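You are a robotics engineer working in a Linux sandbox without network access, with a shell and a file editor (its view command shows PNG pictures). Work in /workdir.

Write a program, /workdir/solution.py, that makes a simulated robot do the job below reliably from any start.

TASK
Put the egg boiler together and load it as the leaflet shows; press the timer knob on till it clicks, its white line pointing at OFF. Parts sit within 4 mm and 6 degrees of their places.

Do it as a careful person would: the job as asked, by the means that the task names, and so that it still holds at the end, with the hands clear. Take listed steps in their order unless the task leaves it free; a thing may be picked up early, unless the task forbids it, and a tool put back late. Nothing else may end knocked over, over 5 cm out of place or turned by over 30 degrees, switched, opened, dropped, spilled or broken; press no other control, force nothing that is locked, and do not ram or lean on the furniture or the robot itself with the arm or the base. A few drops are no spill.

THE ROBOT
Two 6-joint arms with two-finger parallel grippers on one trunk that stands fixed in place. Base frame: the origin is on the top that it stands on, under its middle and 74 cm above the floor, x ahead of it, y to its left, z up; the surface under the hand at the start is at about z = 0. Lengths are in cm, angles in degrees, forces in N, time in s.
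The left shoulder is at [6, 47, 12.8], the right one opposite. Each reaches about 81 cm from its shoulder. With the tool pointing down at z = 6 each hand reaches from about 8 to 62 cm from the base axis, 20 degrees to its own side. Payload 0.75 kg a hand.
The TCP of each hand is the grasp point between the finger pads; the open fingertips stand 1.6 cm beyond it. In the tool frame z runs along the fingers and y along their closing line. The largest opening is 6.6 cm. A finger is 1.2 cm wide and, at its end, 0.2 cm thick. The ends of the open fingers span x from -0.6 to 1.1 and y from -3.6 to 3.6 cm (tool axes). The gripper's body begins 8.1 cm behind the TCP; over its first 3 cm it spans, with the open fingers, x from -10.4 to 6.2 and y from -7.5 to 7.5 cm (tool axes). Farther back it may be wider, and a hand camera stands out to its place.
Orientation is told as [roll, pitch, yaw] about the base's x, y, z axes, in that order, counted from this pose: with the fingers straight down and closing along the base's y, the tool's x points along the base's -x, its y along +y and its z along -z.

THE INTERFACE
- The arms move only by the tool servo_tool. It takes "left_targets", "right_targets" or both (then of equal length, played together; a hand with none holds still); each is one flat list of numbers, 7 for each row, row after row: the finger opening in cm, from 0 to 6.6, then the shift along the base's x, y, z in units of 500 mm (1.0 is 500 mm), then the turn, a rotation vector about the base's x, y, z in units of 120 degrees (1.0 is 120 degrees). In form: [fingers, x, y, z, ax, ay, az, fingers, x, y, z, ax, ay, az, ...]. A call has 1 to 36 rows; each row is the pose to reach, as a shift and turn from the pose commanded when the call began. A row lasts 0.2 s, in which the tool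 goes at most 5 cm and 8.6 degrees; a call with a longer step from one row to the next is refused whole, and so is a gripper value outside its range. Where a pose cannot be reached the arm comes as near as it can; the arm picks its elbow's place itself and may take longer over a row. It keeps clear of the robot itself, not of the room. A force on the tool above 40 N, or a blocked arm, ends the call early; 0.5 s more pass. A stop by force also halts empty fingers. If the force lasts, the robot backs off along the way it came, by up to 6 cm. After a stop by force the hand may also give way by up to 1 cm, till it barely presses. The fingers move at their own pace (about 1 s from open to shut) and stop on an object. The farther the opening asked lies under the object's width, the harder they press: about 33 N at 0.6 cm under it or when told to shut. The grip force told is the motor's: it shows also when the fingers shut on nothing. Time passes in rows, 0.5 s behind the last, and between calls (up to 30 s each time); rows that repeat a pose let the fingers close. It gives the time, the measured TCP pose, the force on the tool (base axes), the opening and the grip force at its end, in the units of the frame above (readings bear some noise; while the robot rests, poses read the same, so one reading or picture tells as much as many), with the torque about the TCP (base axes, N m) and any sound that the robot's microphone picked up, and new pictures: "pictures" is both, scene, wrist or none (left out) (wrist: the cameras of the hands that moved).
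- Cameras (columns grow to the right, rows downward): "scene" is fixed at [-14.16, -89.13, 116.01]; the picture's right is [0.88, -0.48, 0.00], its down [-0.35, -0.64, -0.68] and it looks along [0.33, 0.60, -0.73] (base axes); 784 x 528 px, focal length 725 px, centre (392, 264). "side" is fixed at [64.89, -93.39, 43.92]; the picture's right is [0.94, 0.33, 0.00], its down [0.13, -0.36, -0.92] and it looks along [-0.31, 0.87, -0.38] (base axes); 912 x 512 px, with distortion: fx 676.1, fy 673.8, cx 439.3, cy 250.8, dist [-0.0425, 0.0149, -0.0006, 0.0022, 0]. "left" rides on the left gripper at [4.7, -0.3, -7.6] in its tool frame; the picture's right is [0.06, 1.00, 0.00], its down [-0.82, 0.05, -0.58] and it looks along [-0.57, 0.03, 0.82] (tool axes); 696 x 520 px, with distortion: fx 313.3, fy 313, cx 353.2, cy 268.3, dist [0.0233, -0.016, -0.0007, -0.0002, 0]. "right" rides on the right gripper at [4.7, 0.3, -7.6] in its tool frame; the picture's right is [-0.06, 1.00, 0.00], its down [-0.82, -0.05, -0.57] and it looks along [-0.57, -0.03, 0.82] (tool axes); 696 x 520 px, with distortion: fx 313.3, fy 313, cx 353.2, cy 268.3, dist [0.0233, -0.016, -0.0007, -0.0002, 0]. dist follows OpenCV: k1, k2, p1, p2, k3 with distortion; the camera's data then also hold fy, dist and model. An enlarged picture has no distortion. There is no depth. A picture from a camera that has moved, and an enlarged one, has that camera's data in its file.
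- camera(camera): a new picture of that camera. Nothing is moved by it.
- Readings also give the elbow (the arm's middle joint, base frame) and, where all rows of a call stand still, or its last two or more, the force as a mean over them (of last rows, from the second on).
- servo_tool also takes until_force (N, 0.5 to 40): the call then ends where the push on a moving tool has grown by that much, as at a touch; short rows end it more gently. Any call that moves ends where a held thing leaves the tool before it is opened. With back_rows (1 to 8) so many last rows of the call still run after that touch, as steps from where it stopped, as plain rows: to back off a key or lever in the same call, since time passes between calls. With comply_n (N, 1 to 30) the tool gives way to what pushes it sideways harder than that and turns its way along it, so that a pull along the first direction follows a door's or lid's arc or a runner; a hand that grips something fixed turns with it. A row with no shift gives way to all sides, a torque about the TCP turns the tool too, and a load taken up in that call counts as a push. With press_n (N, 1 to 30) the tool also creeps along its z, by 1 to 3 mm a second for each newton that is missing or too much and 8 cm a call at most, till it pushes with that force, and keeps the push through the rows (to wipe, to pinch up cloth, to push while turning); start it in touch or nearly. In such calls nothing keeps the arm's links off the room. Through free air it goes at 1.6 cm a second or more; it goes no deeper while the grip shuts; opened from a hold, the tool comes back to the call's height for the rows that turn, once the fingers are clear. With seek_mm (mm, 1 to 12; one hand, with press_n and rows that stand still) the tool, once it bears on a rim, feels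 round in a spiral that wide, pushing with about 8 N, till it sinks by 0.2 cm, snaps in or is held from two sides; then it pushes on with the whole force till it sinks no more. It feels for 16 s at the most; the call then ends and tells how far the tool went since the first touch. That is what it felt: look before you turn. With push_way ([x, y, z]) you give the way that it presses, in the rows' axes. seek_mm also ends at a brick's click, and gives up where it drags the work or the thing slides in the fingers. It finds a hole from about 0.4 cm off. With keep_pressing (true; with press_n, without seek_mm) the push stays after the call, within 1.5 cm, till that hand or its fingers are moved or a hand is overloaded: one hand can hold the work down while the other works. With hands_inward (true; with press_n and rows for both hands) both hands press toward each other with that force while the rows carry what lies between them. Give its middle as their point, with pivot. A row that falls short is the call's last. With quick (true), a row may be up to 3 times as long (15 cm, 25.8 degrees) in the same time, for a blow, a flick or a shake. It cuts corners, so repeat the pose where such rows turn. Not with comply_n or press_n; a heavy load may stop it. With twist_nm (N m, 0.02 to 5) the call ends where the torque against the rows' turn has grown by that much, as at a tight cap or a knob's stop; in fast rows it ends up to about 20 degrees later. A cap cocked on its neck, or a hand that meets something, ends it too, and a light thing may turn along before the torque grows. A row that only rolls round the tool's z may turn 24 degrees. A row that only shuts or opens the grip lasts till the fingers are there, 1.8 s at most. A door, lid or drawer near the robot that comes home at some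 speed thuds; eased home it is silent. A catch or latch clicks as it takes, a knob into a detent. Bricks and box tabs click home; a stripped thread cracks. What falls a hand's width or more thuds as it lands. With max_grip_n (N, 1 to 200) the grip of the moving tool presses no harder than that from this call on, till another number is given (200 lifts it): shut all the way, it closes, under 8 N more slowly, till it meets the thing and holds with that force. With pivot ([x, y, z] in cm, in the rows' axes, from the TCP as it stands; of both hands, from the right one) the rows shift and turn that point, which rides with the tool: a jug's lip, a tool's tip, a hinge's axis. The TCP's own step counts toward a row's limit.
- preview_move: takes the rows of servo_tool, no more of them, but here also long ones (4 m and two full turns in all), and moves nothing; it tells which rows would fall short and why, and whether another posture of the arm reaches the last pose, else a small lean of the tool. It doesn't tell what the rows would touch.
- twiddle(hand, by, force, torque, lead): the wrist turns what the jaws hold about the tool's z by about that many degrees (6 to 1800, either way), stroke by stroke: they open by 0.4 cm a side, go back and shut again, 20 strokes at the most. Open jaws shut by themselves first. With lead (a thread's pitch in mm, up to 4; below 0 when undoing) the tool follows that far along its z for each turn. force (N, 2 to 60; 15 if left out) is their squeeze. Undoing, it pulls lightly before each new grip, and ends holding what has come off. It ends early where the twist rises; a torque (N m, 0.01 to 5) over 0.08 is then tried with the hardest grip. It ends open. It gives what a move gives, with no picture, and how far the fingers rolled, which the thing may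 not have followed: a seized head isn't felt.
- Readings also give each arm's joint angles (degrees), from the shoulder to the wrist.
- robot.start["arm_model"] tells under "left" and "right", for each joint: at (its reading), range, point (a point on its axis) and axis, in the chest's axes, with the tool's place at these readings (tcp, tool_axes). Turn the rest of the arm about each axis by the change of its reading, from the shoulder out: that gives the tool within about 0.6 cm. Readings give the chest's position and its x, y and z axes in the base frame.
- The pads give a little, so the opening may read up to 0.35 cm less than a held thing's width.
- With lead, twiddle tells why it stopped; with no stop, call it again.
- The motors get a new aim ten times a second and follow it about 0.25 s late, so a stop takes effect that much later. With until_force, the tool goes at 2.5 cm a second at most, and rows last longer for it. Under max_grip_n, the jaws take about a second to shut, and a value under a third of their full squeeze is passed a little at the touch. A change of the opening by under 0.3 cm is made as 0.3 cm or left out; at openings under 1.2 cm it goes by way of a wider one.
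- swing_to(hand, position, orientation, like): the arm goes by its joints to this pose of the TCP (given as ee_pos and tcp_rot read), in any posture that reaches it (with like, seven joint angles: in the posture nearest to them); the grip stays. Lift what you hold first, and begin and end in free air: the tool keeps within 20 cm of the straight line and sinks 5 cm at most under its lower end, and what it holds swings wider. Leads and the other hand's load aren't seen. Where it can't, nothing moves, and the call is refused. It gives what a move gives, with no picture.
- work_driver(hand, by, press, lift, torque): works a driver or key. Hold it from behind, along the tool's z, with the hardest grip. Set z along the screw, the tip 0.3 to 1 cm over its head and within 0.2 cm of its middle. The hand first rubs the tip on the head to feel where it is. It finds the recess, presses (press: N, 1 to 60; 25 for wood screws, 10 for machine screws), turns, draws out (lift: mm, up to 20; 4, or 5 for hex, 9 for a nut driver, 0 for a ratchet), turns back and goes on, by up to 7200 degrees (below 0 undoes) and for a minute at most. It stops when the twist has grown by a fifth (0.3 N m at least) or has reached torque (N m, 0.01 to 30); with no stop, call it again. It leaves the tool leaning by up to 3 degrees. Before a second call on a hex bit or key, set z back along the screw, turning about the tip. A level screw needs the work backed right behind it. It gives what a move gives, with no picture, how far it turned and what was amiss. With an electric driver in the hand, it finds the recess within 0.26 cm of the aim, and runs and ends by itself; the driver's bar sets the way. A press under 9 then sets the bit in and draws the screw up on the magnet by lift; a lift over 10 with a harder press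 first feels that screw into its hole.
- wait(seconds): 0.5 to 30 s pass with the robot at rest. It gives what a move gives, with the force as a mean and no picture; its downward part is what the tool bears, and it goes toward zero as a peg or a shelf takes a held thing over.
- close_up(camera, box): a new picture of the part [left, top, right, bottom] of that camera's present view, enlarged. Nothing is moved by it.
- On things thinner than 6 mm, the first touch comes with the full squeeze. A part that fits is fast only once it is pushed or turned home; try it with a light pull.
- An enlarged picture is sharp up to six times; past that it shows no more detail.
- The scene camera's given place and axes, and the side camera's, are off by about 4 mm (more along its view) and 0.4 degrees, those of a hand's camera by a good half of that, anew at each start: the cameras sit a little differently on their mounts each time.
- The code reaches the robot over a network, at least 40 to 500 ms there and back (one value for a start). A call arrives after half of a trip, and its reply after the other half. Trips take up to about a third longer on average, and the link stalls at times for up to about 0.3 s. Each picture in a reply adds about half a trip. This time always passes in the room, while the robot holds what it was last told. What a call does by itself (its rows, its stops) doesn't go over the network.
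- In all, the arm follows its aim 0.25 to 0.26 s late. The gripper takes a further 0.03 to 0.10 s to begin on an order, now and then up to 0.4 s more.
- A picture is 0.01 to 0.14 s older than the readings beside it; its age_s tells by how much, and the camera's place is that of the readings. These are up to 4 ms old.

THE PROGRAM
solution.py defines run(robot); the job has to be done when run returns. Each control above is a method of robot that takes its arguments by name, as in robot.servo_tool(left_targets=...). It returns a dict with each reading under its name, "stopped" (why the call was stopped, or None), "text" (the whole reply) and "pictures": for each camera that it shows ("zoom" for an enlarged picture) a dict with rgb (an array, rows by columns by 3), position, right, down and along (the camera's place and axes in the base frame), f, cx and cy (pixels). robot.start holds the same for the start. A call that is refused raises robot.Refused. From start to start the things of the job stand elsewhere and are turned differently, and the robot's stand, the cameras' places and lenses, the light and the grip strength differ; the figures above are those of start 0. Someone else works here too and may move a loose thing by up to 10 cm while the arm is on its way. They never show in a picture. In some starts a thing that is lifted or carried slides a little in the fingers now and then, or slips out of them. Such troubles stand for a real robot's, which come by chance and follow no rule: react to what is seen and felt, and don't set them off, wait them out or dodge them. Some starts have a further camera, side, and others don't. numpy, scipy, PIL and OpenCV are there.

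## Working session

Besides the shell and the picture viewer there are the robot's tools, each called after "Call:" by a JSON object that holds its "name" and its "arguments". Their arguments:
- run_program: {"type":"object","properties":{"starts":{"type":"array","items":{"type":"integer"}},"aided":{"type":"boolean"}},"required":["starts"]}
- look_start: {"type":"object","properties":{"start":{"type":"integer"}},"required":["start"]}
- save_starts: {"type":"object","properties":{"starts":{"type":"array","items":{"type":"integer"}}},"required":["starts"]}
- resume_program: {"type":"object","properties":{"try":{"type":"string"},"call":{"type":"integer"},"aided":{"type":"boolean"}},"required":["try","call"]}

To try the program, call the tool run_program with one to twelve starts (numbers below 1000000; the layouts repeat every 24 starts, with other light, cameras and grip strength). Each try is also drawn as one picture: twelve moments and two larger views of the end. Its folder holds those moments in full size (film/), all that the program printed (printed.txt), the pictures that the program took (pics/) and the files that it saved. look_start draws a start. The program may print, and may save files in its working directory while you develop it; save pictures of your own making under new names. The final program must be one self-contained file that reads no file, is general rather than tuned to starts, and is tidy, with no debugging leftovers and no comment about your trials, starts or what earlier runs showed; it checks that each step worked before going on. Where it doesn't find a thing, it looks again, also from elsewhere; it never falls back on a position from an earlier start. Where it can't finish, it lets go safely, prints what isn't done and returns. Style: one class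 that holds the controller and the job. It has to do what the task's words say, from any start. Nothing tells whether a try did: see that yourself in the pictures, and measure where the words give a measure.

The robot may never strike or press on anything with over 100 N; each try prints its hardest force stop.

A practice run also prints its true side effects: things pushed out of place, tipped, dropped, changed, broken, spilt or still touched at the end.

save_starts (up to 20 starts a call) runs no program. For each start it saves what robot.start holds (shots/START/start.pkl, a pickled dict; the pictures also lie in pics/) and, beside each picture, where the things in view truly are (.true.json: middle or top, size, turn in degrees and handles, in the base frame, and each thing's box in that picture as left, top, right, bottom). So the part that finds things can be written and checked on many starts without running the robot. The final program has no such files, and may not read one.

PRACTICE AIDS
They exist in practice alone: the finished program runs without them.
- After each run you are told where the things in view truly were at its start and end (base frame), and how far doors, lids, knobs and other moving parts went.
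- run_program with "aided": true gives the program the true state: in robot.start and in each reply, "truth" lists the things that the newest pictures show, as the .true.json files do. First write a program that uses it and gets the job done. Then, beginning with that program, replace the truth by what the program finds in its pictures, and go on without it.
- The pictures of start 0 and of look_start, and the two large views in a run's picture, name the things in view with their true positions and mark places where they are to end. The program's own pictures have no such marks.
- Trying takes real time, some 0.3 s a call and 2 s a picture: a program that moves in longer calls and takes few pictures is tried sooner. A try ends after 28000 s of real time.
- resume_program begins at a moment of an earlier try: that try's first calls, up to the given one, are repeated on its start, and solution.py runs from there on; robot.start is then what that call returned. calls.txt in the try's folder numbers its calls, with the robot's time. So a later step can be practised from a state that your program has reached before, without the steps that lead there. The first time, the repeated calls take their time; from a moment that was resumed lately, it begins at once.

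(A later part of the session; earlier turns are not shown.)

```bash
        fixed, change = edge is not None, np.zeros(len(self.cov))
        edge = edge if fixed else self.outline(view, name, self.pose(name))
        if edge.shape[1] < 12:
            return None
        prior = inv(self.cov)
        S = self.twists(name) - self.twists(view["frame"])
        pixels, out, slope = self.trace(view, self.pose(name), edge)
        doubt = np.sqrt(np.einsum("ij,jk,ik->i", slope, S @ self.cov @ S.T, slope)).max()
        scale = view["f"] / self.project(view, moved(self.pose(name), edge[0]))[1].mean()
        shift, _ = self.best_shift(view, pixels, out, edge[2], min(3 * doubt + 3, 3 * scale))
        noise = np.hypot(.5, .02 * scale)
        for turn, reach in enumerate(np.geomspace(np.clip(doubt, 4, max(4, .8 * scale)), 2 + noise, 6)):
            if turn and not fixed:
                edge = self.outline(view, name, self.pose(name)) if turn in (2, 4) else edge
                if edge.shape[1] < 12:
                    return 0
            pixels, out, _ = self.trace(view, self.pose(name), edge)
            target, strength = self.edges(view, pixels + shift * (turn == 0), out, edge[2], reach)
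            S = self.twists(name) - self.twists(view["frame"])
            miss = ((pixels + shift * (turn == 0) - target) * out).sum(1)
            for _ in range(3):
                weight = strength / (1 + (miss / max(noise, reach / 3)) ** 2) ** 2 * min(1, 40 / len(miss)) / noise ** 2
                pixels, _, slope = self.trace(view, self.pose(name), edge)
                miss = ((pixels - target) * out).sum(1)
                information = prior + S.T @ (slope.T * weight @ slope) @ S
                step = np.linalg.solve(information, -prior @ change - S.T @ (slope.T @ (weight * miss)))
                self.nudge(step)
                change += step
                miss += slope @ (S @ step)
        self.cov = inv(information)
        self.cov = (self.cov + self.cov.T) / 2
        surprise = max(change @ prior @ change - 25, 0) / 100
        return (strength / (1 + (miss / (2 * noise)) ** 4)).mean() - surprise

    def track(self, view, name):
        """Fit a known part: True if it is there, False if not, None if the view cannot tell."""
        before = self.snapshot()
        support = self.fit(view, name)
        seen = None if support is None else bool(support > self.enough(name))
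        if not seen:
            self.restore(before)
        return seen

    @staticmethod
    def enough(name):
        return .3 if kind_of(name) in ("ring", "lid") else .5

    def look(self, camera, *names, margin=1.5):
        """Take a close picture of these parts and track them; tells of the last one."""
        view = self.picture(camera, np.concatenate([moved(self.pose(n), SHAPES[kind_of(n)]["hull"]) for n in names]),
                            margin)
        return view and [self.track(view, name) for name in names][-1]

    def spots(self, view, name):
        """Places on the table at which the picture shows the part's circles, the best first."""
        cell = .25
        ground = np.stack(np.meshgrid(np.arange(6, 68, cell), np.arange(-62, 62, cell), indexing="ij"), -1)
        score, circles = 0, SHAPES[kind_of(name)]["circles"]
        for radius, height, colour, sign in circles:
            points = np.dstack([ground, np.full(ground.shape[:2], height + BOARD)])
            feature = np.log(self.sample(view["image"], self.project(view, points)[0]) + 12) @ COLOURS[colour]
            slope = np.array(np.gradient(cv2.GaussianBlur(feature, (0, 0), 1.2)))
            free = cv2.resize(self.in_view(view, points[::4, ::4].reshape(-1, 3)).astype(float).reshape(
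                points[::4, ::4].shape[:2]), feature.shape[::-1]) > .9
            slope *= free / (np.hypot(*slope) + .02)
            cells = int(radius / cell) + 5
            offsets = np.mgrid[-cells:cells + 1, -cells:cells + 1] * cell
            span = np.hypot(*offsets) + 1e-9
            ring = np.exp(-((span - radius) / .35) ** 2)
            kernels = -sign * offsets / span * ring / ring.sum() / len(circles)
            score = score + sum(cv2.filter2D(s, -1, k, borderType=cv2.BORDER_CONSTANT) for s, k in zip(slope, kernels))
        peaks = (score == cv2.dilate(score, np.ones((11, 11)))) & (score > .15)
        return ground[peaks][np.argsort(-score[peaks])]

    def lies(self, name):
        """The ways in which a loose part may rest, as poses over a point of the table."""
        if kind_of(name) == "egg":
            lying = along(2, 2.3) @ about(2, np.arange(0, 360, 20) * DEG) @ about(1, 90 * DEG)
            return np.concatenate([along(2, [3, 4.2]), lying])
        turns = SHAPES[kind_of(name)]["turns"]
        yaws = np.arange(0, 360 / turns, 10) if turns else np.zeros(1)
        return along(2, 0 if name == "base" else .7) @ about(2, yaws * DEG)

    def put_loose(self, name, T):
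        """Enter a part that rests at about T."""
        if kind_of(name) == "egg":
            self.put(name, T, None, (.2, .2, .01), 1)
        else:
            tilt, height = {"base": (.1, .03), "ring": (4, .4), "lid": (4, .4)}.get(name, (.5, .4))
            self.put(name, T, None, (tilt * DEG, tilt * DEG, .15 if SHAPES[kind_of(name)]["turns"] else .01),
                     (2, 2, height))

    def find(self, view, name, spots=None):
        """Search a picture for a part whose place is not known."""
        self.forget(name)
        before, best = self.snapshot(), (self.enough(name) + .05, None)
        taken = [n for n in self.known() if self.parent[n] not in HANDS]
        if spots is None:
            spots = [spot for spot in self.spots(view, name)
                     if all(norm(spot - self.middle(n)[:2]) > .55 * SHAPES[kind_of(n)]["radius"] + 1 for n in taken)][:4]
        for spot in spots:
            guesses = []
            for T in rigid((*spot, 0)) @ self.lies(name):
                edge = self.outline(view, name, T, 8, others=False)
                if edge.shape[1] > 8:
                    scale = view["f"] / self.project(view, T[None, :3, 3])[1][0]
                    pixels, out, _ = self.trace(view, T, edge)
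                    guesses.append((self.best_shift(view, pixels, out, edge[2], .6 * scale)[1], len(guesses), T))
            for _, _, T in sorted(guesses, reverse=True)[:2]:
                self.put_loose(name, T)
                support = self.fit(view, name)
                if support and support > best[0] and self.shown(view, name) > .55:
                    best = support, self.snapshot()
                self.restore(before)
        if best[1]:
            self.restore(best[1])
        return bool(best[1])

    def shown(self, view, name):
        """The share of the part that lies in the picture's free area."""
        return self.in_view(view, moved(self.pose(name), SHAPES[kind_of(name)]["hull"])).mean()

    def find_fingers(self, hand):
        """Learn from the open fingertips how the camera sits on its hand."""
        eye, pieces = self.local[hand + " camera"][:3, 3], []
        for side in (1, -1):
            corners = np.array([(1.04, .74, .6), (.9, .17, 1.6), (.9, 0, 1.6), (-.08, 0, 1.6), (-.5, .115, .6)])
            corners = (corners + (0, self.reading[hand + "_gripper_width"] / 2, 0)) * (1, side, 1)
            for a, b in zip(corners[[0, 2, 3]], corners[[1, 3, 4]]):
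                points = a + np.linspace(.15, .85, 10)[:, None] * (b - a)
                pieces.append([points, side * unit(np.cross(b - a, points - eye)), 0 * points + COLOURS["black"]])
        edge = np.concatenate(pieces, axis=1)
        view, before = self.picture(hand, moved(self.pose(hand), edge[0]), .8), self.snapshot()
        if self.fit(view, hand, edge) < .6:
            self.restore(before)
            return False
        return True

    # ------------------------------------------------------------ moving

    def note(self, reply):
        """Take in a reply's readings. What the arm's model misses fades as the arm moves on."""
        self.reading = reply
        for hand in HANDS:
            q = self.read_joints(hand)
            travel = norm(q - self.joints[hand])
            self.joints[hand] = q
            if travel > .3 * DEG:
                kept = .9 * np.exp(-travel / (60 * DEG))
                self.local[hand] = rigid(kept * self.local[hand][:3, 3], kept * turn_of(self.local[hand]))
                self.cov[self.slot[hand]] *= kept
                self.cov[:, self.slot[hand]] *= kept
                self.loosen(hand, .2 * DEG * np.sqrt(1 - kept ** 2), .1 * np.sqrt(1 - kept ** 2))

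    def follow(self, hand, path, rest=1, **options):
        """Drive through joint readings, one a row. Each joint's aim leads it by its play, which makes
        up for friction. Tells whether the arm got through without being stopped."""
        last, slack, aims = self.joints[hand], self.slack[hand], []
        origin = last + slack
        for q in path:
            going = np.abs(q - last) > .04 * DEG
            slack, last = np.where(going, np.sign(q - last) * self.play[hand], slack), np.where(going, q, last)
            aims.append(last + slack)
        poses = self.chain(hand, np.array([origin] + aims + aims[-1:] * rest))[-1]
        while len(poses) > 1:
            turns = turn_of(poses[1:37] @ inv(poses[0]))
            count = int(np.cumprod(norm(turns) < 150 * DEG).sum())
            rows = np.c_[np.full(count, self.opening[hand]), (poses[1:count + 1, :3, 3] - poses[0, :3, 3]) / 50,
                         turns[:count] / (120 * DEG)]
            self.note(self.robot.servo_tool(**{hand + "_targets": rows.ravel().tolist()}, **options))
            poses = poses[count:]
            if self.reading["stopped"]:
                self.slack[hand] = np.zeros(6)
                return False
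        self.slack[hand] = np.clip(aims[-1] - self.joints[hand], -self.play[hand], self.play[hand])
        return True

    def paced(self, hand, waypoints, pace):
        """Rows along a line of joint waypoints, at most `pace` cm apart and eased at both ends."""
        line = np.concatenate([np.linspace(a, b, 12, endpoint=False) for a, b in zip(waypoints, waypoints[1:])]
                              + [waypoints[-1:]])
        poses = self.chain(hand, line)[-1]
        length = np.r_[0, np.cumsum(np.maximum.reduce([
            norm(np.diff(poses[:, :3, 3], axis=0)) / pace, norm(turn_of(poses[1:] @ inv(poses[:-1]))) / (6 * DEG),
            np.abs(np.diff(line, axis=0)).max(1) / (9 * DEG)]) + 1e-9)]
        count = int(length[-1]) + (3 if length[-1] > 1 else 1)
        speed = np.minimum(1, np.minimum(np.arange(1, count + 1), np.arange(count, 0, -1)) / 3 + .1)
        marks = np.cumsum(speed) / speed.sum() * length[-1]
        return np.transpose([np.interp(marks, length, column) for column in line.T])

    def straight(self, hand, start, end):
        """Joint waypoints along a straight line of the tool."""
        share = np.linspace(0, 1, 7)[:, None]
        poses = rigid(turn=share * turn_of(end @ inv(start))) @ start
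        poses[:, :3, 3] = start[:3, 3] + share * (end - start)[:3, 3]
        return self.solve(hand, poses)

    def viewpoint(self, hand, target, span, slant=0., swing=0.):
        """The tool pose that shows the target from `span` away in the part of the picture that the
        fingers leave free, as near as may be to this slant from upright and swing from the arm's heading."""
        heading = np.arctan2(*(target - self.shoulder[hand])[1::-1])
        slants, swings = (a.ravel() for a in np.meshgrid(np.arange(0, 76, 5) * DEG, np.arange(-90, 91, 15) * DEG))
        poses = (rigid(target) @ about(2, heading + swings) @ about(1, np.pi - slants) @ along(2, -span)
                 @ about(1, 15 * DEG) @ rigid(-self.local[hand + " camera"][:3, 3]))
        cost = self.strain(hand, poses) + 3 * np.abs(slants - slant) + np.abs(swings - swing)
        return poses[cost.argmin()]

    def travel(self, hand, T):
        return self.follow(hand, self.paced(hand, np.array([self.joints[hand], self.solve(hand, T)]), 4), rest=2)

    def park(self, hand):
        side = np.sign(self.shoulder[hand][1])
        self.travel(hand, rigid(self.shoulder[hand] + (20, -4 * side, 15)) @ about(2, -.2 * side) @ about(1, np.pi))

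    def survey(self):
        """Look the table over with both hands, which also calibrates them."""
        for hand in HANDS:
            self.park(hand)
        for hand, landmark in zip(HANDS, ("egg rack", "cup rack")):
            side = np.sign(self.shoulder[hand][1])
            for x, y, slant, swing in ((27, 22, 5, 0), (23, 38, 0, 45), (46, 36, 15, -45), (44, 16, 25, 0), (35, 0, 25, 15)):
                self.travel(hand, self.viewpoint(hand, np.array([x, y * side, 0]), 38, slant * DEG, swing * side * DEG))
                if x == 27:
                    self.find_fingers(hand)
                view = self.picture(hand)
                for name in sorted(PARTS, key=lambda n: (n not in self.local, n != landmark)):
                    if name in self.local:
                        self.track(view, name)
                    elif name == landmark or landmark in self.local:
                        self.find(view, name)
            self.park(hand)

    def run(self):
        self.survey()


def run(robot):
    EggBoilerJob(robot).run()
E
cat > dev.py <<'E'
import sys, os, pickle, time, traceback
sys.path.insert(0,'/workdir')
from core import *
import core
np.set_printoptions(suppress=True,precision=2,linewidth=170)
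NAMES={'egg boiler base':'base','water dish':'dish','red egg rack':'egg rack','white cup rack':'cup rack','poaching cup':'cup','timer knob':'knob','steam ring':'ring','boiler lid':'lid','white egg':'egg'}
def truth_mid(t):
    return np.array(t['centre'],float)
class Rec:
    """records replies (pictures by index) so that a run can be replayed offline"""
    def __init__(s,robot): s._r=robot; s.start=robot.start; s.Refused=robot.Refused; s.calls=[]; s.nz=0; s.truth=robot.start.get('truth'); s.t={}
    def __getattr__(s,k):
        f=getattr(s._r,k)
        def g(**kw):
            t=time.time(); r=f(**kw); s.t[k]=s.t.get(k,0)+time.time()-t
            d={a:b for a,b in r.items() if a!='pictures'}; d['pictures']={a:{x:y for x,y in p.items() if x!='rgb'} for a,p in r.get('pictures',{}).items()}
            if 'zoom' in d['pictures']: d['nz']=s.nz; s.nz+=1
            if r.get('truth'): s.truth=r['truth']
            s.calls.append((k,kw,d)); return r
        return g
class Dev(EggBoilerJob):
    depth=0; fits=None; keep=True
    def __init__(s,robot):
        s.fits=[]; super().__init__(robot)
    def log(s,*a): print('[%d z%d]'%(len(s.robot.calls),s.robot.nz-1),*a)
    def state(s): return dict(snap=s.snapshot(),joints=dict(s.joints),reading={k:v for k,v in s.reading.items() if k not in('pictures','text','arm_model')})
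    def err(s,name):
        if not s.robot.truth or name not in s.local or name in HANDS: return ''
        m=s.middle(name); c=[t for t in s.robot.truth if NAMES.get(t['name'])==kind_of(name)]
        if not c: return 'no truth'
        t=min(c,key=lambda t:norm(truth_mid(t)-m)); T=s.pose(name); tilt=np.degrees(np.arccos(np.clip(T[2,2],-1,1)))
        if name=='cup rack': m=moved(T,np.array([[0,0,2.3]]))[0]
        if name=='knob': m=moved(T,np.array([[0,0,.9]]))[0]
        if name=='base': m=moved(T,np.array([[2.5,0,3.9]]))[0]
        if kind_of(name)=='cup': m=moved(T,np.array([[0,0,1.4]]))[0]
        o='err %s tilt %.1f/%s'%(m-truth_mid(t),tilt,t['tilt']); n=SHAPES[kind_of(name)]['turns']
        if n: p=360/n; o+=' yaw %.1f'%((np.degrees(np.arctan2(T[1,0],T[0,0]))-(t['yaw']-90)+p/2)%p-p/2)
        return o
    def picture(s,*a,**k):
        v=super().picture(*a,**k)
        if v: v['nz']=s.robot.nz-1
        return v
    def fit(s,view,name,edge=None):
        r=super().fit(view,name,edge); s.sup=r; s.sups=getattr(s,'sups',[])+[r and round(float(r),2)]
        return r
    def rec(s,op,view,name,pre,res,**k):
        if s.keep:
            pre['snap']=pre['snap'][:3]+(pre['snap'][3],)
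            s.fits.append(dict(op=op,view={a:b for a,b in view.items() if a not in('image',)},name=name,pre=pre,post=s.snapshot()[:3],res=res,sups=s.sups,truth=s.robot.truth,**k))
    def track(s,view,name):
        pre=s.state(); s.sups=[]; r=super().track(view,name)
        if r is not None: s.log('track',view['frame'][:5],name,r,s.sups,s.err(name)); s.rec('track',view,name,pre,r)
        return r
    def find(s,view,name,*a,**k):
        pre=s.state(); s.sups=[]; r=super().find(view,name,*a,**k)
        if r or s.sups and max(x or 0 for x in s.sups)>.3: s.log('find',view['frame'][:5],name,r,s.sups,s.err(name))
        s.rec('find',view,name,pre,r,args=a)
        return r
    def find_fingers(s,hand):
        T=s.local[hand+' camera']; r=super().find_fingers(hand); D=s.local[hand+' camera']
        s.log('fingers',hand,r,round(s.sup,2),D[:3,3]-T[:3,3],np.degrees(turn_of(D@inv(T)))); return r
def go(robot,cls=Dev,main=None):
    rec=Rec(robot); t=time.time(); job=cls(rec)
    try: (main or cls.run)(job)
    except Exception: traceback.print_exc(file=sys.stdout)
    print('offsets',{h:np.degrees(job.offset[h]) for h in HANDS})
    st={k:v for k,v in robot.start.items()}
    pickle.dump(dict(start=st,calls=rec.calls,fits=job.fits,end=job.state()),open('rec.pkl','wb'))
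    print('real %.0f s'%(time.time()-t),{k:round(v) for k,v in rec.t.items()})
    print(' '*2000)
E
cat > solution.py <<'E'
import sys; sys.path.insert(0,'/workdir')
import dev
def run(robot): dev.go(robot)
E
python3 - <<'E'
import time; t=time.time()
from core import *
print(time.time()-t)
import pickle
class R: start=pickle.load(open('shots/0/start.pkl','rb'))
j=EggBoilerJob(R)
for h in HANDS: print(np.degrees(j.joints[h]).round(1),R.start[h+'_joint angles'],j.pose(h)[:3,3],j.local[h+' camera'][:3,3])
print({k:len(s['hull']) for k,s in SHAPES.items()})
E
```

```text
/dev/vda        252G  1.8G   80G   3% /
0.43417930603027344
[-24.6  -3.8  85.2   0.1  99.6 -24.5] [24.6, -15.1, 0.0, 96.4, -0.1, 99.7, 24.5] [30.81 35.67 27.84] [ 4.71780638 -0.33250421 -7.51000958]
[ 56.   56.5   6.9  -0.  117.5  55.6] [56.0, 45.7, 0.0, 17.4, 0.0, 117.9, 55.6] [35.06 -3.86 23.12] [ 4.67374751  0.21701689 -7.53326542]
{'base': 201, 'knob': 33, 'dish': 80, 'egg rack': 76, 'egg': 152, 'ring': 160, 'cup rack': 76, 'cup': 64, 'lid': 201}
```

```bash
cd /workdir; ls; wc -l core.py dev.py solution.py
```

```text
__pycache__
core.py
dev.py
err.pkl
exp1.py
m1.py
m2.py
m3.py
m4.py
m5.py
m6.py
m7.py
mont.py
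pics
runs
shots
solution.py
start0
v0.py
v1.py
view
  670 core.py
   70 dev.py
    3 solution.py
  743 total
```

```bash
cd /workdir; sed -n 1,420p core.py
```

```text
"""Assemble and load the egg boiler as its leaflet shows.

Every part has a model of its shape. Its outline is fitted to the cameras' pictures in one Kalman
filter that also learns the arms' joint offsets and the cameras' mounts. Grasps are chosen by reach
and clearance, and each part is looked at again once it has been let go.
Lengths are in cm and angles in radians unless they are written with DEG.
"""
import cv2
import numpy as np
from scipy.spatial import ConvexHull
from scipy.spatial.transform import Rotation

DEG = np.pi / 180
HANDS = ("left", "right")


# ---------------------------------------------------------------- rigid motions (4 x 4, stackable)

def rigid(shift=(0, 0, 0), turn=(0, 0, 0)):
    shift, turn = np.broadcast_arrays(np.asarray(shift, float), np.asarray(turn, float))
    T = np.zeros(shift.shape[:-1] + (4, 4))
    T[..., :3, :3] = Rotation.from_rotvec(turn.reshape(-1, 3).copy()).as_matrix().reshape(T[..., :3, :3].shape)
    T[..., :3, 3], T[..., 3, 3] = shift, 1
    return T


def about(axis, angle):
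    return rigid(turn=np.multiply.outer(angle, np.eye(3)[axis]))


def along(axis, length):
    return rigid(np.multiply.outer(length, np.eye(3)[axis]))


def turn_of(T):
    return Rotation.from_matrix(T[..., :3, :3].reshape(-1, 3, 3)).as_rotvec().reshape(T.shape[:-2] + (3,))


def moved(T, points):
    return points @ T[..., :3, :3].swapaxes(-1, -2) + T[..., None, :3, 3]


def adjoint(T):
    """Turns a twist (turn, shift) in the frame T into one in T's parent."""
    R = T[:3, :3]
    return np.block([[R, 0 * R], [np.cross(T[:3, 3], R.T).T, R]])


def norm(vectors):
    return np.linalg.norm(vectors, axis=-1)


def unit(vectors):
    return vectors / (norm(vectors)[..., None] + 1e-12)


inv = np.linalg.inv


# ---------------------------------------------------------------- shapes

# Weights on log(r, g, b) that rise where a picture passes onto a thing of that colour.
COLOURS = {"red": (1, -1, 0), "yellow": (.5, .5, -1), "white": (-.2, -.2, 1), "black": (-.4, -.35, -.25),
           "steel": (-.3, -.7, 1), "haze": (0, 0, 1), "green": (-1, 1, 0)}
CELL = 0.025


def band(r0, r1, z0, z1):
    return [(r0, z0), (r1, z0), (r1, z1), (r0, z1)]


def solid(profile, colour=None, at=(0, 0), half=(0, 0), kind="opaque", lowest=-9):
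    """An (r, z) profile swept round a point, or round a rectangle with the half sides `half`.

    It holds a distance table and samples of its edges with the normals of the faces that meet there.
    kind is opaque, clear, hole (cuts the solids before it) or mark (an outline without a body).
    """
    profile, at, half = np.array(profile, float), np.array(at, float), np.array(half, float)
    count = 96 if profile[:, 0].max() > 3 else 48
    angle = np.arange(count + 1) * 2 * np.pi / count
    facet = np.c_[np.cos(angle), np.sin(angle)]
    out = unit(facet[1:] + facet[:-1])
    core = at + np.sign(out) * half
    rim, rim_out = core, out
    if half.any():
        for side in facet[:-1:count // 4].round():
            across = np.array([-side[1], side[0]])
            offsets = np.linspace(-1, 1, 30)[:, None] * across * half
            rim, rim_out = np.r_[rim, at + side * half + offsets], np.r_[rim_out, side + 0 * offsets]
    step = np.roll(profile, -1, 0) - profile
    normal = unit(np.c_[step[:, 1], -step[:, 0]])

    def swept(rz, directions, origin=0):
        return np.c_[origin + rz[0] * directions, np.full(len(directions), rz[1])]

    edges = []
    for i, corner in enumerate(profile):
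        if corner[0] > 0 and (kind != "hole" or corner[0] == profile[:, 0].min()):
            edges.append((swept(corner, rim_out, rim), swept(normal[i - 1], rim_out), swept(normal[i], rim_out)))
        if normal[i, 0] > 0.05 and kind != "hole":
            pieces = int(norm(step[i]) / 0.25) + 1
            edges += [(swept(corner + (k + 0.5) / pieces * step[i], out, core), swept(normal[i], facet[:-1]),
                       swept(normal[i], facet[1:])) for k in range(pieces)]
    edges = np.concatenate(edges, axis=1)
    low = np.array([-3, profile[:, 1].min() - 3])
    filled = np.zeros(((profile.max(0) + 3 - low) / CELL).astype(int)[::-1], np.uint8)
    for mirror in (1, -1):
        cv2.fillPoly(filled, [((profile * (mirror, 1) - low) / CELL).round().astype(np.int32)], 1)
    table = CELL * (cv2.distanceTransform(1 - filled, cv2.DIST_L2, 0) - cv2.distanceTransform(filled, cv2.DIST_L2, 0))
    return {"colour": colour, "kind": kind, "at": at, "half": half, "low": low, "table": table,
            "bore": profile[:, 0].min(), "edges": edges[:, edges[0, :, 2] > lowest]}


def distance(body, points):
    """From points to a solid, negative inside; a hole has its bore for an inside. True up to 3 cm."""
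    r = norm(np.maximum(np.abs(points[..., :2] - body["at"]) - body["half"], 0))
    if body["kind"] == "hole":
        return r - body["bore"]
    rows, columns = body["table"].shape
    return body["table"][np.clip((points[..., 2] - body["low"][1]) / CELL + 0.5, 0, rows - 1).astype(int),
                         np.minimum((r - body["low"][0]) / CELL + 0.5, columns - 1).astype(int)]


def shape(solids, circles, turns=1, **more):
    """A part: its solids, the (radius, height, colour, sign) circles by which it is first spotted,
    and how many of its turns about z look alike (0: all of them)."""
    points = np.concatenate([s["edges"][0] for s in solids])
    hull = points[ConvexHull(points).vertices]
    hull = hull[np.unique((hull / 0.8).round(), axis=0, return_index=True)[1]]
    middle = (points.min(0) + points.max(0)) / 2
    return {"solids": solids, "circles": circles, "turns": turns, "hull": hull, "middle": middle,
            "radius": norm(points - middle).max(), **more}


def rack(colour, holes, bore, top, plate):
    post = [(0, .4), (.5, .4), (.5, top - 1.3), (.8, top - 1.3), (.8, top), (0, top)]
    return ([solid(band(0, 7.2, plate, .4), colour)]
            + [solid(band(bore, bore + 1, plate, .4), colour, hole, kind="hole") for hole in holes]
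            + [solid(post, colour)])


EGG_HOLES = [(3.1, 3.1), (3.1, -3.1), (-3.1, -3.1), (-3.1, 3.1)]
CUP_HOLES = [(0, 4.13), (0, -4.13)]
EGG = [(2.15 * np.sin(a) * (1 + .116 * np.cos(a)), -2.85 * np.cos(a)) for a in np.linspace(0, np.pi, 33)]

# Origins lie under the middle of each part, an egg's at its middle. The base's x points at OFF.
SHAPES = {
    "base": shape([
        solid([(6.67, 6.2), (8.35, 6.2), (8.35, 7), (7.65, 7), (7.65, 7.8), (7.45, 7.8), (7.45, 7), (6.67, 7)], "black"),
        solid(band(4.78, 5.25, 4, 4.37), "black"),
        solid(band(7, 8.35, 0, 1.3), "black", lowest=.2),
        solid([(0, 1.1), (8.28, 1.1), (8.28, 6.1), (6.9, 6.1), (6.9, 3.95), (0, 3.95)]),
        solid(band(0, 1.8, 0, 3.1), "black", (9.5, 0), (2.15, 1.65), lowest=.2)],
        [(8.35, 6.6, "black", 1), (6.67, 6.4, "black", -1)]),
    "knob": shape([solid(band(0, 1.4, 0, 1.8), "red", lowest=.3),
                   solid(band(0, .02, 1.8, 1.82), "white", (.66, 0), (.68, .11), "mark")], [(1.4, 1.1, "red", 1)]),
    "dish": shape([solid(band(0, 4.6, 1.56, 1.6), "steel", kind="mark"),
                   solid([(0, 0), (4.6, 0), (4.6, 1.5), (4.5, 1.5), (4.5, .1), (0, .1)])], [(4.6, 1.6, "steel", 1)], 0),
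    "egg rack": shape(rack("red", EGG_HOLES, 1.74, 5.2, 0), [(7.2, .3, "red", 1)], 4),
    "egg": shape([solid(EGG, "white")], [(2.3, 2.4, "white", 1)], 0),
    "ring": shape([solid(band(7.9, 8.15, 0, 6), "haze", kind="clear"),
                   solid(band(6.7, 8.15, 5.7, 6), "haze", kind="clear"),
                   solid(band(7.45, 7.65, 6, 6.8), kind="clear")],
                  [(6.7, 5.8, "haze", -1), (8.15, 5.8, "haze", 1)], 0),
    "cup rack": shape(rack("white", CUP_HOLES, 2.19, 4.6, .36), [(7.2, .4, "white", 1)], 2),
    "cup": shape([solid(band(0, 2.8, 1.3, 2.8), "yellow"),
                  solid([(0, 0), (1.5, 0), (2.1, .6), (2.1, 1.3), (0, 1.3)], "yellow", lowest=9e-1)],
                 [(2.8, 2.1, "yellow", 1)], 0),
    "lid": shape([solid([(0, 0), (8.15, 0), (8.15, 2.6), (7, 4.6), (3.8, 6.1), (0, 6.12)], "haze", kind="clear"),
                  solid([(0, 6.12), (.9, 6.12), (.9, 7.15), (1.5, 7.15), (1.5, 8.32), (0, 8.4)], "black")],
                 [(1.5, 7.7, "black", 1), (8.15, 1.5, "haze", 1)], 0),
}
PARTS = ["base", "knob", "dish", "egg rack", "egg 1", "egg 2", "egg 3", "egg 4", "ring", "cup rack",
         "cup 1", "cup 2", "lid"]
BOARD = 0.8


def kind_of(name):
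    return name.rstrip(" 1234")


# The gripper in its tool frame, as convex blocks; the fingers' y counts from their pads.
FINGER = [[(x, y, 1.6) for x in (-.08, .9) for y in (0, .17)]
          + [(-2, .5, -3), (2.4, .5, -3), (-1.9, 2.8, -3), (1.9, 2.8, -3)],
          [(x, y, z) for x, z in ((-2, -3), (2.3, -2.6), (3.1, -3.3), (3.1, -4.6), (-2.6, -4.3), (-2, -7.5), (2, -7.5))
           for y in (.5, 2.9)]]
BODY = [[(x, y, z) for x in xs for y in (-wide, wide) for z in zs] for xs, wide, zs in (
    ((-2.3, 2.3), 7.5, (-7.2, -10.2)), ((2.3, 6.2), 1.2, (-6.6, -8.9)), ((-10.8, -3), 2.8, (-9.2, -14)),
    ((-3.5, 3.2), 3.2, (-10, -22)))]


def gripper_blocks(opening):
    return [(np.array(block) + (0, opening / 2, 0)) * (1, side, 1) for block in FINGER for side in (1, -1)] + [
        np.array(block, float) for block in BODY]


class EggBoilerJob:
    """The controller of both arms and the job that they do."""

    def __init__(self, robot):
        self.robot = robot
        model = robot.start["arm_model"]
        self.shoulder = {h: np.add(model[h]["point"][1], robot.start["chest position"]) for h in HANDS}
        joints = np.array([model["left"]["point"][j] for j in (1, 3, 5)] + [model["left"]["tcp"]])
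        self.links = norm(np.diff(joints, axis=0))
        self.limits = DEG * np.array([(-170, 170), (-90, 70), (24, 162), (-168, 168), (16, 121), (-168, 168)])
        self.play = {h: DEG * np.array([.2, .42, .45, .22, .2, .25]) for h in HANDS}
        self.slack = {h: np.zeros(6) for h in HANDS}
        self.opening = {h: 6.6 for h in HANDS}
        self.reading = robot.start
        self.joints = {h: self.read_joints(h) for h in HANDS}
        self.lens = {name: robot.start["pictures"][name] for name in HANDS + ("scene",)}

        # The filter: six errors (turn, shift) for each frame, and for each arm's joint offsets.
        frames = list(HANDS) + [c + " camera" for c in self.lens] + PARTS
        self.slot = {n: slice(6 * i, 6 * i + 6) for i, n in enumerate(frames + [h + " joints" for h in HANDS])}
        self.cov = np.eye(6 * len(self.slot))
        self.offset = {h: np.zeros(6) for h in HANDS}
        self.parent, self.local = {}, {}
        for hand in HANDS:
            self.put(hand, rigid(), None, .2 * DEG, .1)
            self.cov[self.slot[hand + " joints"], self.slot[hand + " joints"]] = np.diag(
                (DEG * np.array([2, 1, 1.2, 3.5, 2, 3.5])) ** 2)
        for name, lens in self.lens.items():
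            T = rigid(lens["position"])
            T[:3, :3] = np.transpose([lens["right"], lens["down"], lens["along"]])
            self.put(name + " camera", rigid(T[:3, 3], turn_of(T)), name if name in HANDS else None, .4 * DEG, .4)

    # ------------------------------------------------------------ kinematics

    def chain(self, hand, q):
        """The frames of the six joints and of the tool, for angles (heading, upper arm's lean, elbow,
        forearm's roll, wrist's bend, tool's roll)."""
        upper, fore, tool = self.links
        frames = [rigid(self.shoulder[hand])]
        for i, (axis, length) in enumerate(((2, 0), (1, upper), (1, 0), (2, fore), (1, 0), (2, tool))):
            frames.append(frames[-1] @ about(axis, q[..., i]) @ along(2, length))
        return frames

    def angles(self, hand, T):
        """Joint angles for tool poses, elbow up and wrist bent forward."""
        upper, fore, tool = self.links
        wrist = T[..., :3, 3] - tool * T[..., :3, 2] - self.shoulder[hand]
        span = norm(wrist)
        heading = np.arctan2(wrist[..., 1], wrist[..., 0])
        elbow = np.arccos(np.clip((span ** 2 - upper ** 2 - fore ** 2) / (2 * upper * fore), -1, 1))
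        lean = np.arccos(wrist[..., 2] / span) - np.arctan2(fore * np.sin(elbow), upper + fore * np.cos(elbow))
        R = inv(about(2, heading) @ about(1, lean + elbow)) @ T
        return np.stack([heading, lean, elbow, np.arctan2(R[..., 1, 2], R[..., 0, 2]),
                         np.arccos(np.clip(R[..., 2, 2], -1, 1)), np.arctan2(R[..., 2, 1], -R[..., 2, 0])], -1)

    def read_joints(self, hand):
        turn = Rotation.from_euler("xyz", self.reading[hand + "_tcp_rot"], degrees=True).as_rotvec()
        return self.angles(hand, rigid(self.reading[hand + "_ee_pos"], turn) @ about(1, np.pi))

    def solve(self, hand, T):
        """The joint readings at which the tool truly stands at T."""
        return self.angles(hand, T @ inv(self.local[hand])) - self.offset[hand]

    def strain(self, hand, T):
        """How awkward poses are for the arm; infinite where it cannot take them."""
        q = self.solve(hand, T)
        room = np.minimum(q - self.limits[:, 0], self.limits[:, 1] - q)
        cost = (np.maximum(1 - room / (DEG * np.array([20, 10, 25, 20, 15, 20])), 0) ** 2).sum(-1)
        return np.where((room > 0).all(-1), cost + .05 * (q[..., [3, 5]] ** 2).sum(-1), np.inf)

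    # ------------------------------------------------------------ the filter

    def pose(self, name):
        if name in HANDS:
            return self.chain(name, self.joints[name] + self.offset[name])[-1] @ self.local[name]
        return self.pose(self.parent[name]) @ self.local[name] if self.parent[name] else self.local[name]

    def twists(self, name):
        """How each of the filter's errors moves that frame."""
        S = self.twists(self.parent[name]) if self.parent[name] else np.zeros((6, len(self.cov)))
        S[:, self.slot[name]] = adjoint(self.pose(name))
        if name in HANDS:
            frames = self.chain(name, self.joints[name] + self.offset[name])
            S[:, self.slot[name + " joints"]] = np.transpose(
                [adjoint(T)[:, axis] for T, axis in zip(frames, (2, 1, 1, 2, 1, 2))])
        return S

    def put(self, name, T, parent, turn, shift, pivot=(0, 0, 0)):
        """Set a frame anew, unsure by `turn` about `pivot` and by `shift`, in its own axes."""
        self.parent[name], self.local[name] = parent, inv(self.pose(parent)) @ T if parent else T
        self.cov[self.slot[name]] = self.cov[:, self.slot[name]] = 0
        self.loosen(name, turn, shift, pivot)

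    def loosen(self, name, turn, shift, pivot=(0, 0, 0)):
        spread = adjoint(rigid(pivot)) * np.r_[np.broadcast_to(turn, 3), np.broadcast_to(shift, 3)]
        self.cov[self.slot[name], self.slot[name]] += spread @ spread.T

    def nudge(self, change):
        for name, T in self.local.items():
            self.local[name] = T @ rigid(change[self.slot[name]][3:], change[self.slot[name]][:3])
        for hand in HANDS:
            self.offset[hand] = self.offset[hand] + change[self.slot[hand + " joints"]]

    def snapshot(self):
        return dict(self.parent), dict(self.local), dict(self.offset), self.cov.copy()

    def restore(self, state):
        self.parent, self.local, self.offset, self.cov = (part.copy() for part in state)

    def known(self):
        return [name for name in PARTS if name in self.local]

    def forget(self, name):
        self.local.pop(name, None)

    def middle(self, name):
        return moved(self.pose(name), SHAPES[kind_of(name)]["middle"][None])[0]

    # ------------------------------------------------------------ seeing

    def project(self, view, points):
        """Pixels and depths of points in the base frame."""
        seen = moved(inv(self.pose(view["frame"])), points)
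        depth = np.maximum(seen[..., 2], .1)
        return seen[..., :2] / depth[..., None] * view["f"] + (view["cx"] - .5, view["cy"] - .5), depth

    def picture(self, camera, points=None, margin=1.5):
        """A picture enlarged round these points, or of the whole view; None if they lie outside it."""
        size = np.array(self.lens[camera]["rgb"].shape[1::-1])
        low, high = np.zeros(2), size
        if points is not None:
            pixels, depth = self.project({**self.lens[camera], "frame": camera + " camera"}, points)
            pad = margin * self.lens[camera]["f"] / depth.mean()
            low, high = np.maximum(pixels.min(0) - pad, 0), np.minimum(pixels.max(0) + pad, size)
            if (high - low < pad).any():
                return None
            half = size / 2 * max(((high - low) / size).max(), 1 / 5)
            centre = np.clip((low + high) / 2, half, size - half)
            low, high = centre - half, centre + half
        shot = self.robot.close_up(camera=camera, box=[int(round(c)) for c in (*low, *high)])["pictures"]["zoom"]
        return {"frame": camera + " camera", "f": shot["f"], "cx": shot["cx"], "cy": shot["cy"], "size": size,
                "image": cv2.GaussianBlur(shot["rgb"].astype(np.float32), (0, 0), 1)}

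    @staticmethod
    def sample(image, pixels):
        pixels = pixels.astype(np.float32)
        return cv2.remap(image, pixels[..., 0], pixels[..., 1], cv2.INTER_LINEAR, borderMode=cv2.BORDER_REPLICATE)

    def in_view(self, view, points):
        """Which points lie in the picture and behind neither gripper."""
        pixels, depth = self.project(view, points)
        free = (pixels > 4).all(-1) & (pixels < view["size"] - 5).all(-1) & (depth > 1)
        for hand in HANDS:
            to_tool = inv(self.pose(hand))
            eye, ends = (to_tool @ self.pose(view["frame"]))[:3, 3], moved(to_tool, points[free])
            blocks = gripper_blocks(self.reading[hand + "_gripper_width"])
            hidden = np.zeros(len(ends), bool)
            for block in blocks[:4] if view["frame"].startswith(hand) else blocks:
                planes = ConvexHull(block).equations
                gap, rate = .15 - planes[:, 3] - planes[:, :3] @ eye, (ends - eye) @ planes[:, :3].T + 1e-9
                hidden |= (np.where(rate < 0, gap / rate, 0).max(1, initial=0)
                           < np.where(rate > 0, gap / rate, 1).min(1, initial=1))
            free[free] = ~hidden
        return free

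    def outline(self, view, name, T, spacing=5, others=True):
        """The part's outline as it would show at T: its points, their normals, and colour weights."""
        eye = (inv(T) @ self.pose(view["frame"]))[:3, 3]
        found = []
        for body in SHAPES[kind_of(name)]["solids"]:
            if body["colour"]:
                points, one, two = body["edges"]
                a, b = ((eye - points) * one).sum(1), ((eye - points) * two).sum(1)
                keep = np.nonzero(a * b < 0)[0]
                cells = self.project(view, moved(T, points[keep]))[0] // spacing
                keep = keep[np.unique(cells @ (1e5, 1), return_index=True)[1]]
                normals = unit(np.abs(b[keep, None]) * one[keep] + np.abs(a[keep, None]) * two[keep])
                found.append(np.stack([points[keep], normals, 0 * normals + COLOURS[body["colour"]]]))
        edge = np.concatenate(found, axis=1)
        edge = edge[:, self.in_view(view, moved(T, edge[0]))]
        # Drop what a solid hides, and what has a solid of its own colour for a background.
        start = moved(T, edge[0] + .1 * edge[1])
        ray = unit(self.pose(view["frame"])[:3, 3] - start)
        keep = np.ones(len(start), bool)
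        for other in [name] + [n for n in self.known() if others and n != name]:
            model, to_part = SHAPES[kind_of(other)], inv(T if other == name else self.pose(other))
            origin, way = moved(to_part, start), ray @ to_part[:3, :3].T
            nearest = ((model["middle"] - origin) * way).sum(1)
            near = np.nonzero(keep & (norm(origin + nearest[:, None] * way - model["middle"]) < model["radius"]))[0]
            steps = nearest[near, None] + np.arange(model["radius"], -model["radius"], -.03 * spacing)
            trace = origin[near, None] + steps[..., None] * way[near, None]
            hit = np.zeros(steps.shape, int)
            for body in model["solids"]:
                if body["kind"] in ("opaque", "hole"):
                    alike = (edge[2, near] == COLOURS.get(body["colour"], 9)).all(1)[:, None] & (other == name)
                    hit = np.where(distance(body, trace) < 0, (1 + alike) * (body["kind"] != "hole"), hit)
            first = np.arange(len(near)), (hit > 0).argmax(1)
            keep[near] = (hit[first] == 0) | (hit[first] == 1) & (steps[first] < .3)
        return edge[:, keep]

    def trace(self, view, T, edge):
        """An outline in the picture: pixels, outward directions, and how a twist moves it outward."""
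        points, camera = moved(T, edge[0]), self.pose(view["frame"])
        pixels, depth = self.project(view, points)
        out = unit(edge[1] @ T[:3, :3].T @ camera[:3, :2])
        slope = np.c_[out * view["f"], -(out * (pixels - (view["cx"], view["cy"]))).sum(1)] / depth[:, None]
        slope = slope @ camera[:3, :3].T
        return pixels, out, np.c_[np.cross(points, slope), slope]

    def best_shift(self, view, pixels, out, colours, window):
        """The shift of an outline within the window that best parts its colours, and its score."""
        step = max(1.5, window / 12)
        grid = np.mgrid[-window:window + .1:step, -window:window + .1:step].reshape(2, -1, 1).transpose(1, 2, 0)
        inner, outer = (np.log(self.sample(view["image"], pixels + grid + side * (step + 1) * out) + 12)
                        for side in (-1, 1))
        score = np.clip(((inner - outer) * colours).sum(2), -.1, .25).mean(1) / .25
        best = (score - .03 * norm(grid[:, 0]) / window).argmax()
        return grid[best, 0], score[best]

    def edges(self, view, pixels, out, colours, reach):
        """The likeliest edge across each outline point, and its strength from 0 to 1."""
        steps = np.arange(-reach - 2, reach + 2.1, .5)
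        line = pixels[:, None] + steps[:, None] * out[:, None]
        rgb = sum(self.sample(view["image"], line + side * out[:, None, ::-1] * (1, -1)) for side in (-2, 0, 2)) / 3
```

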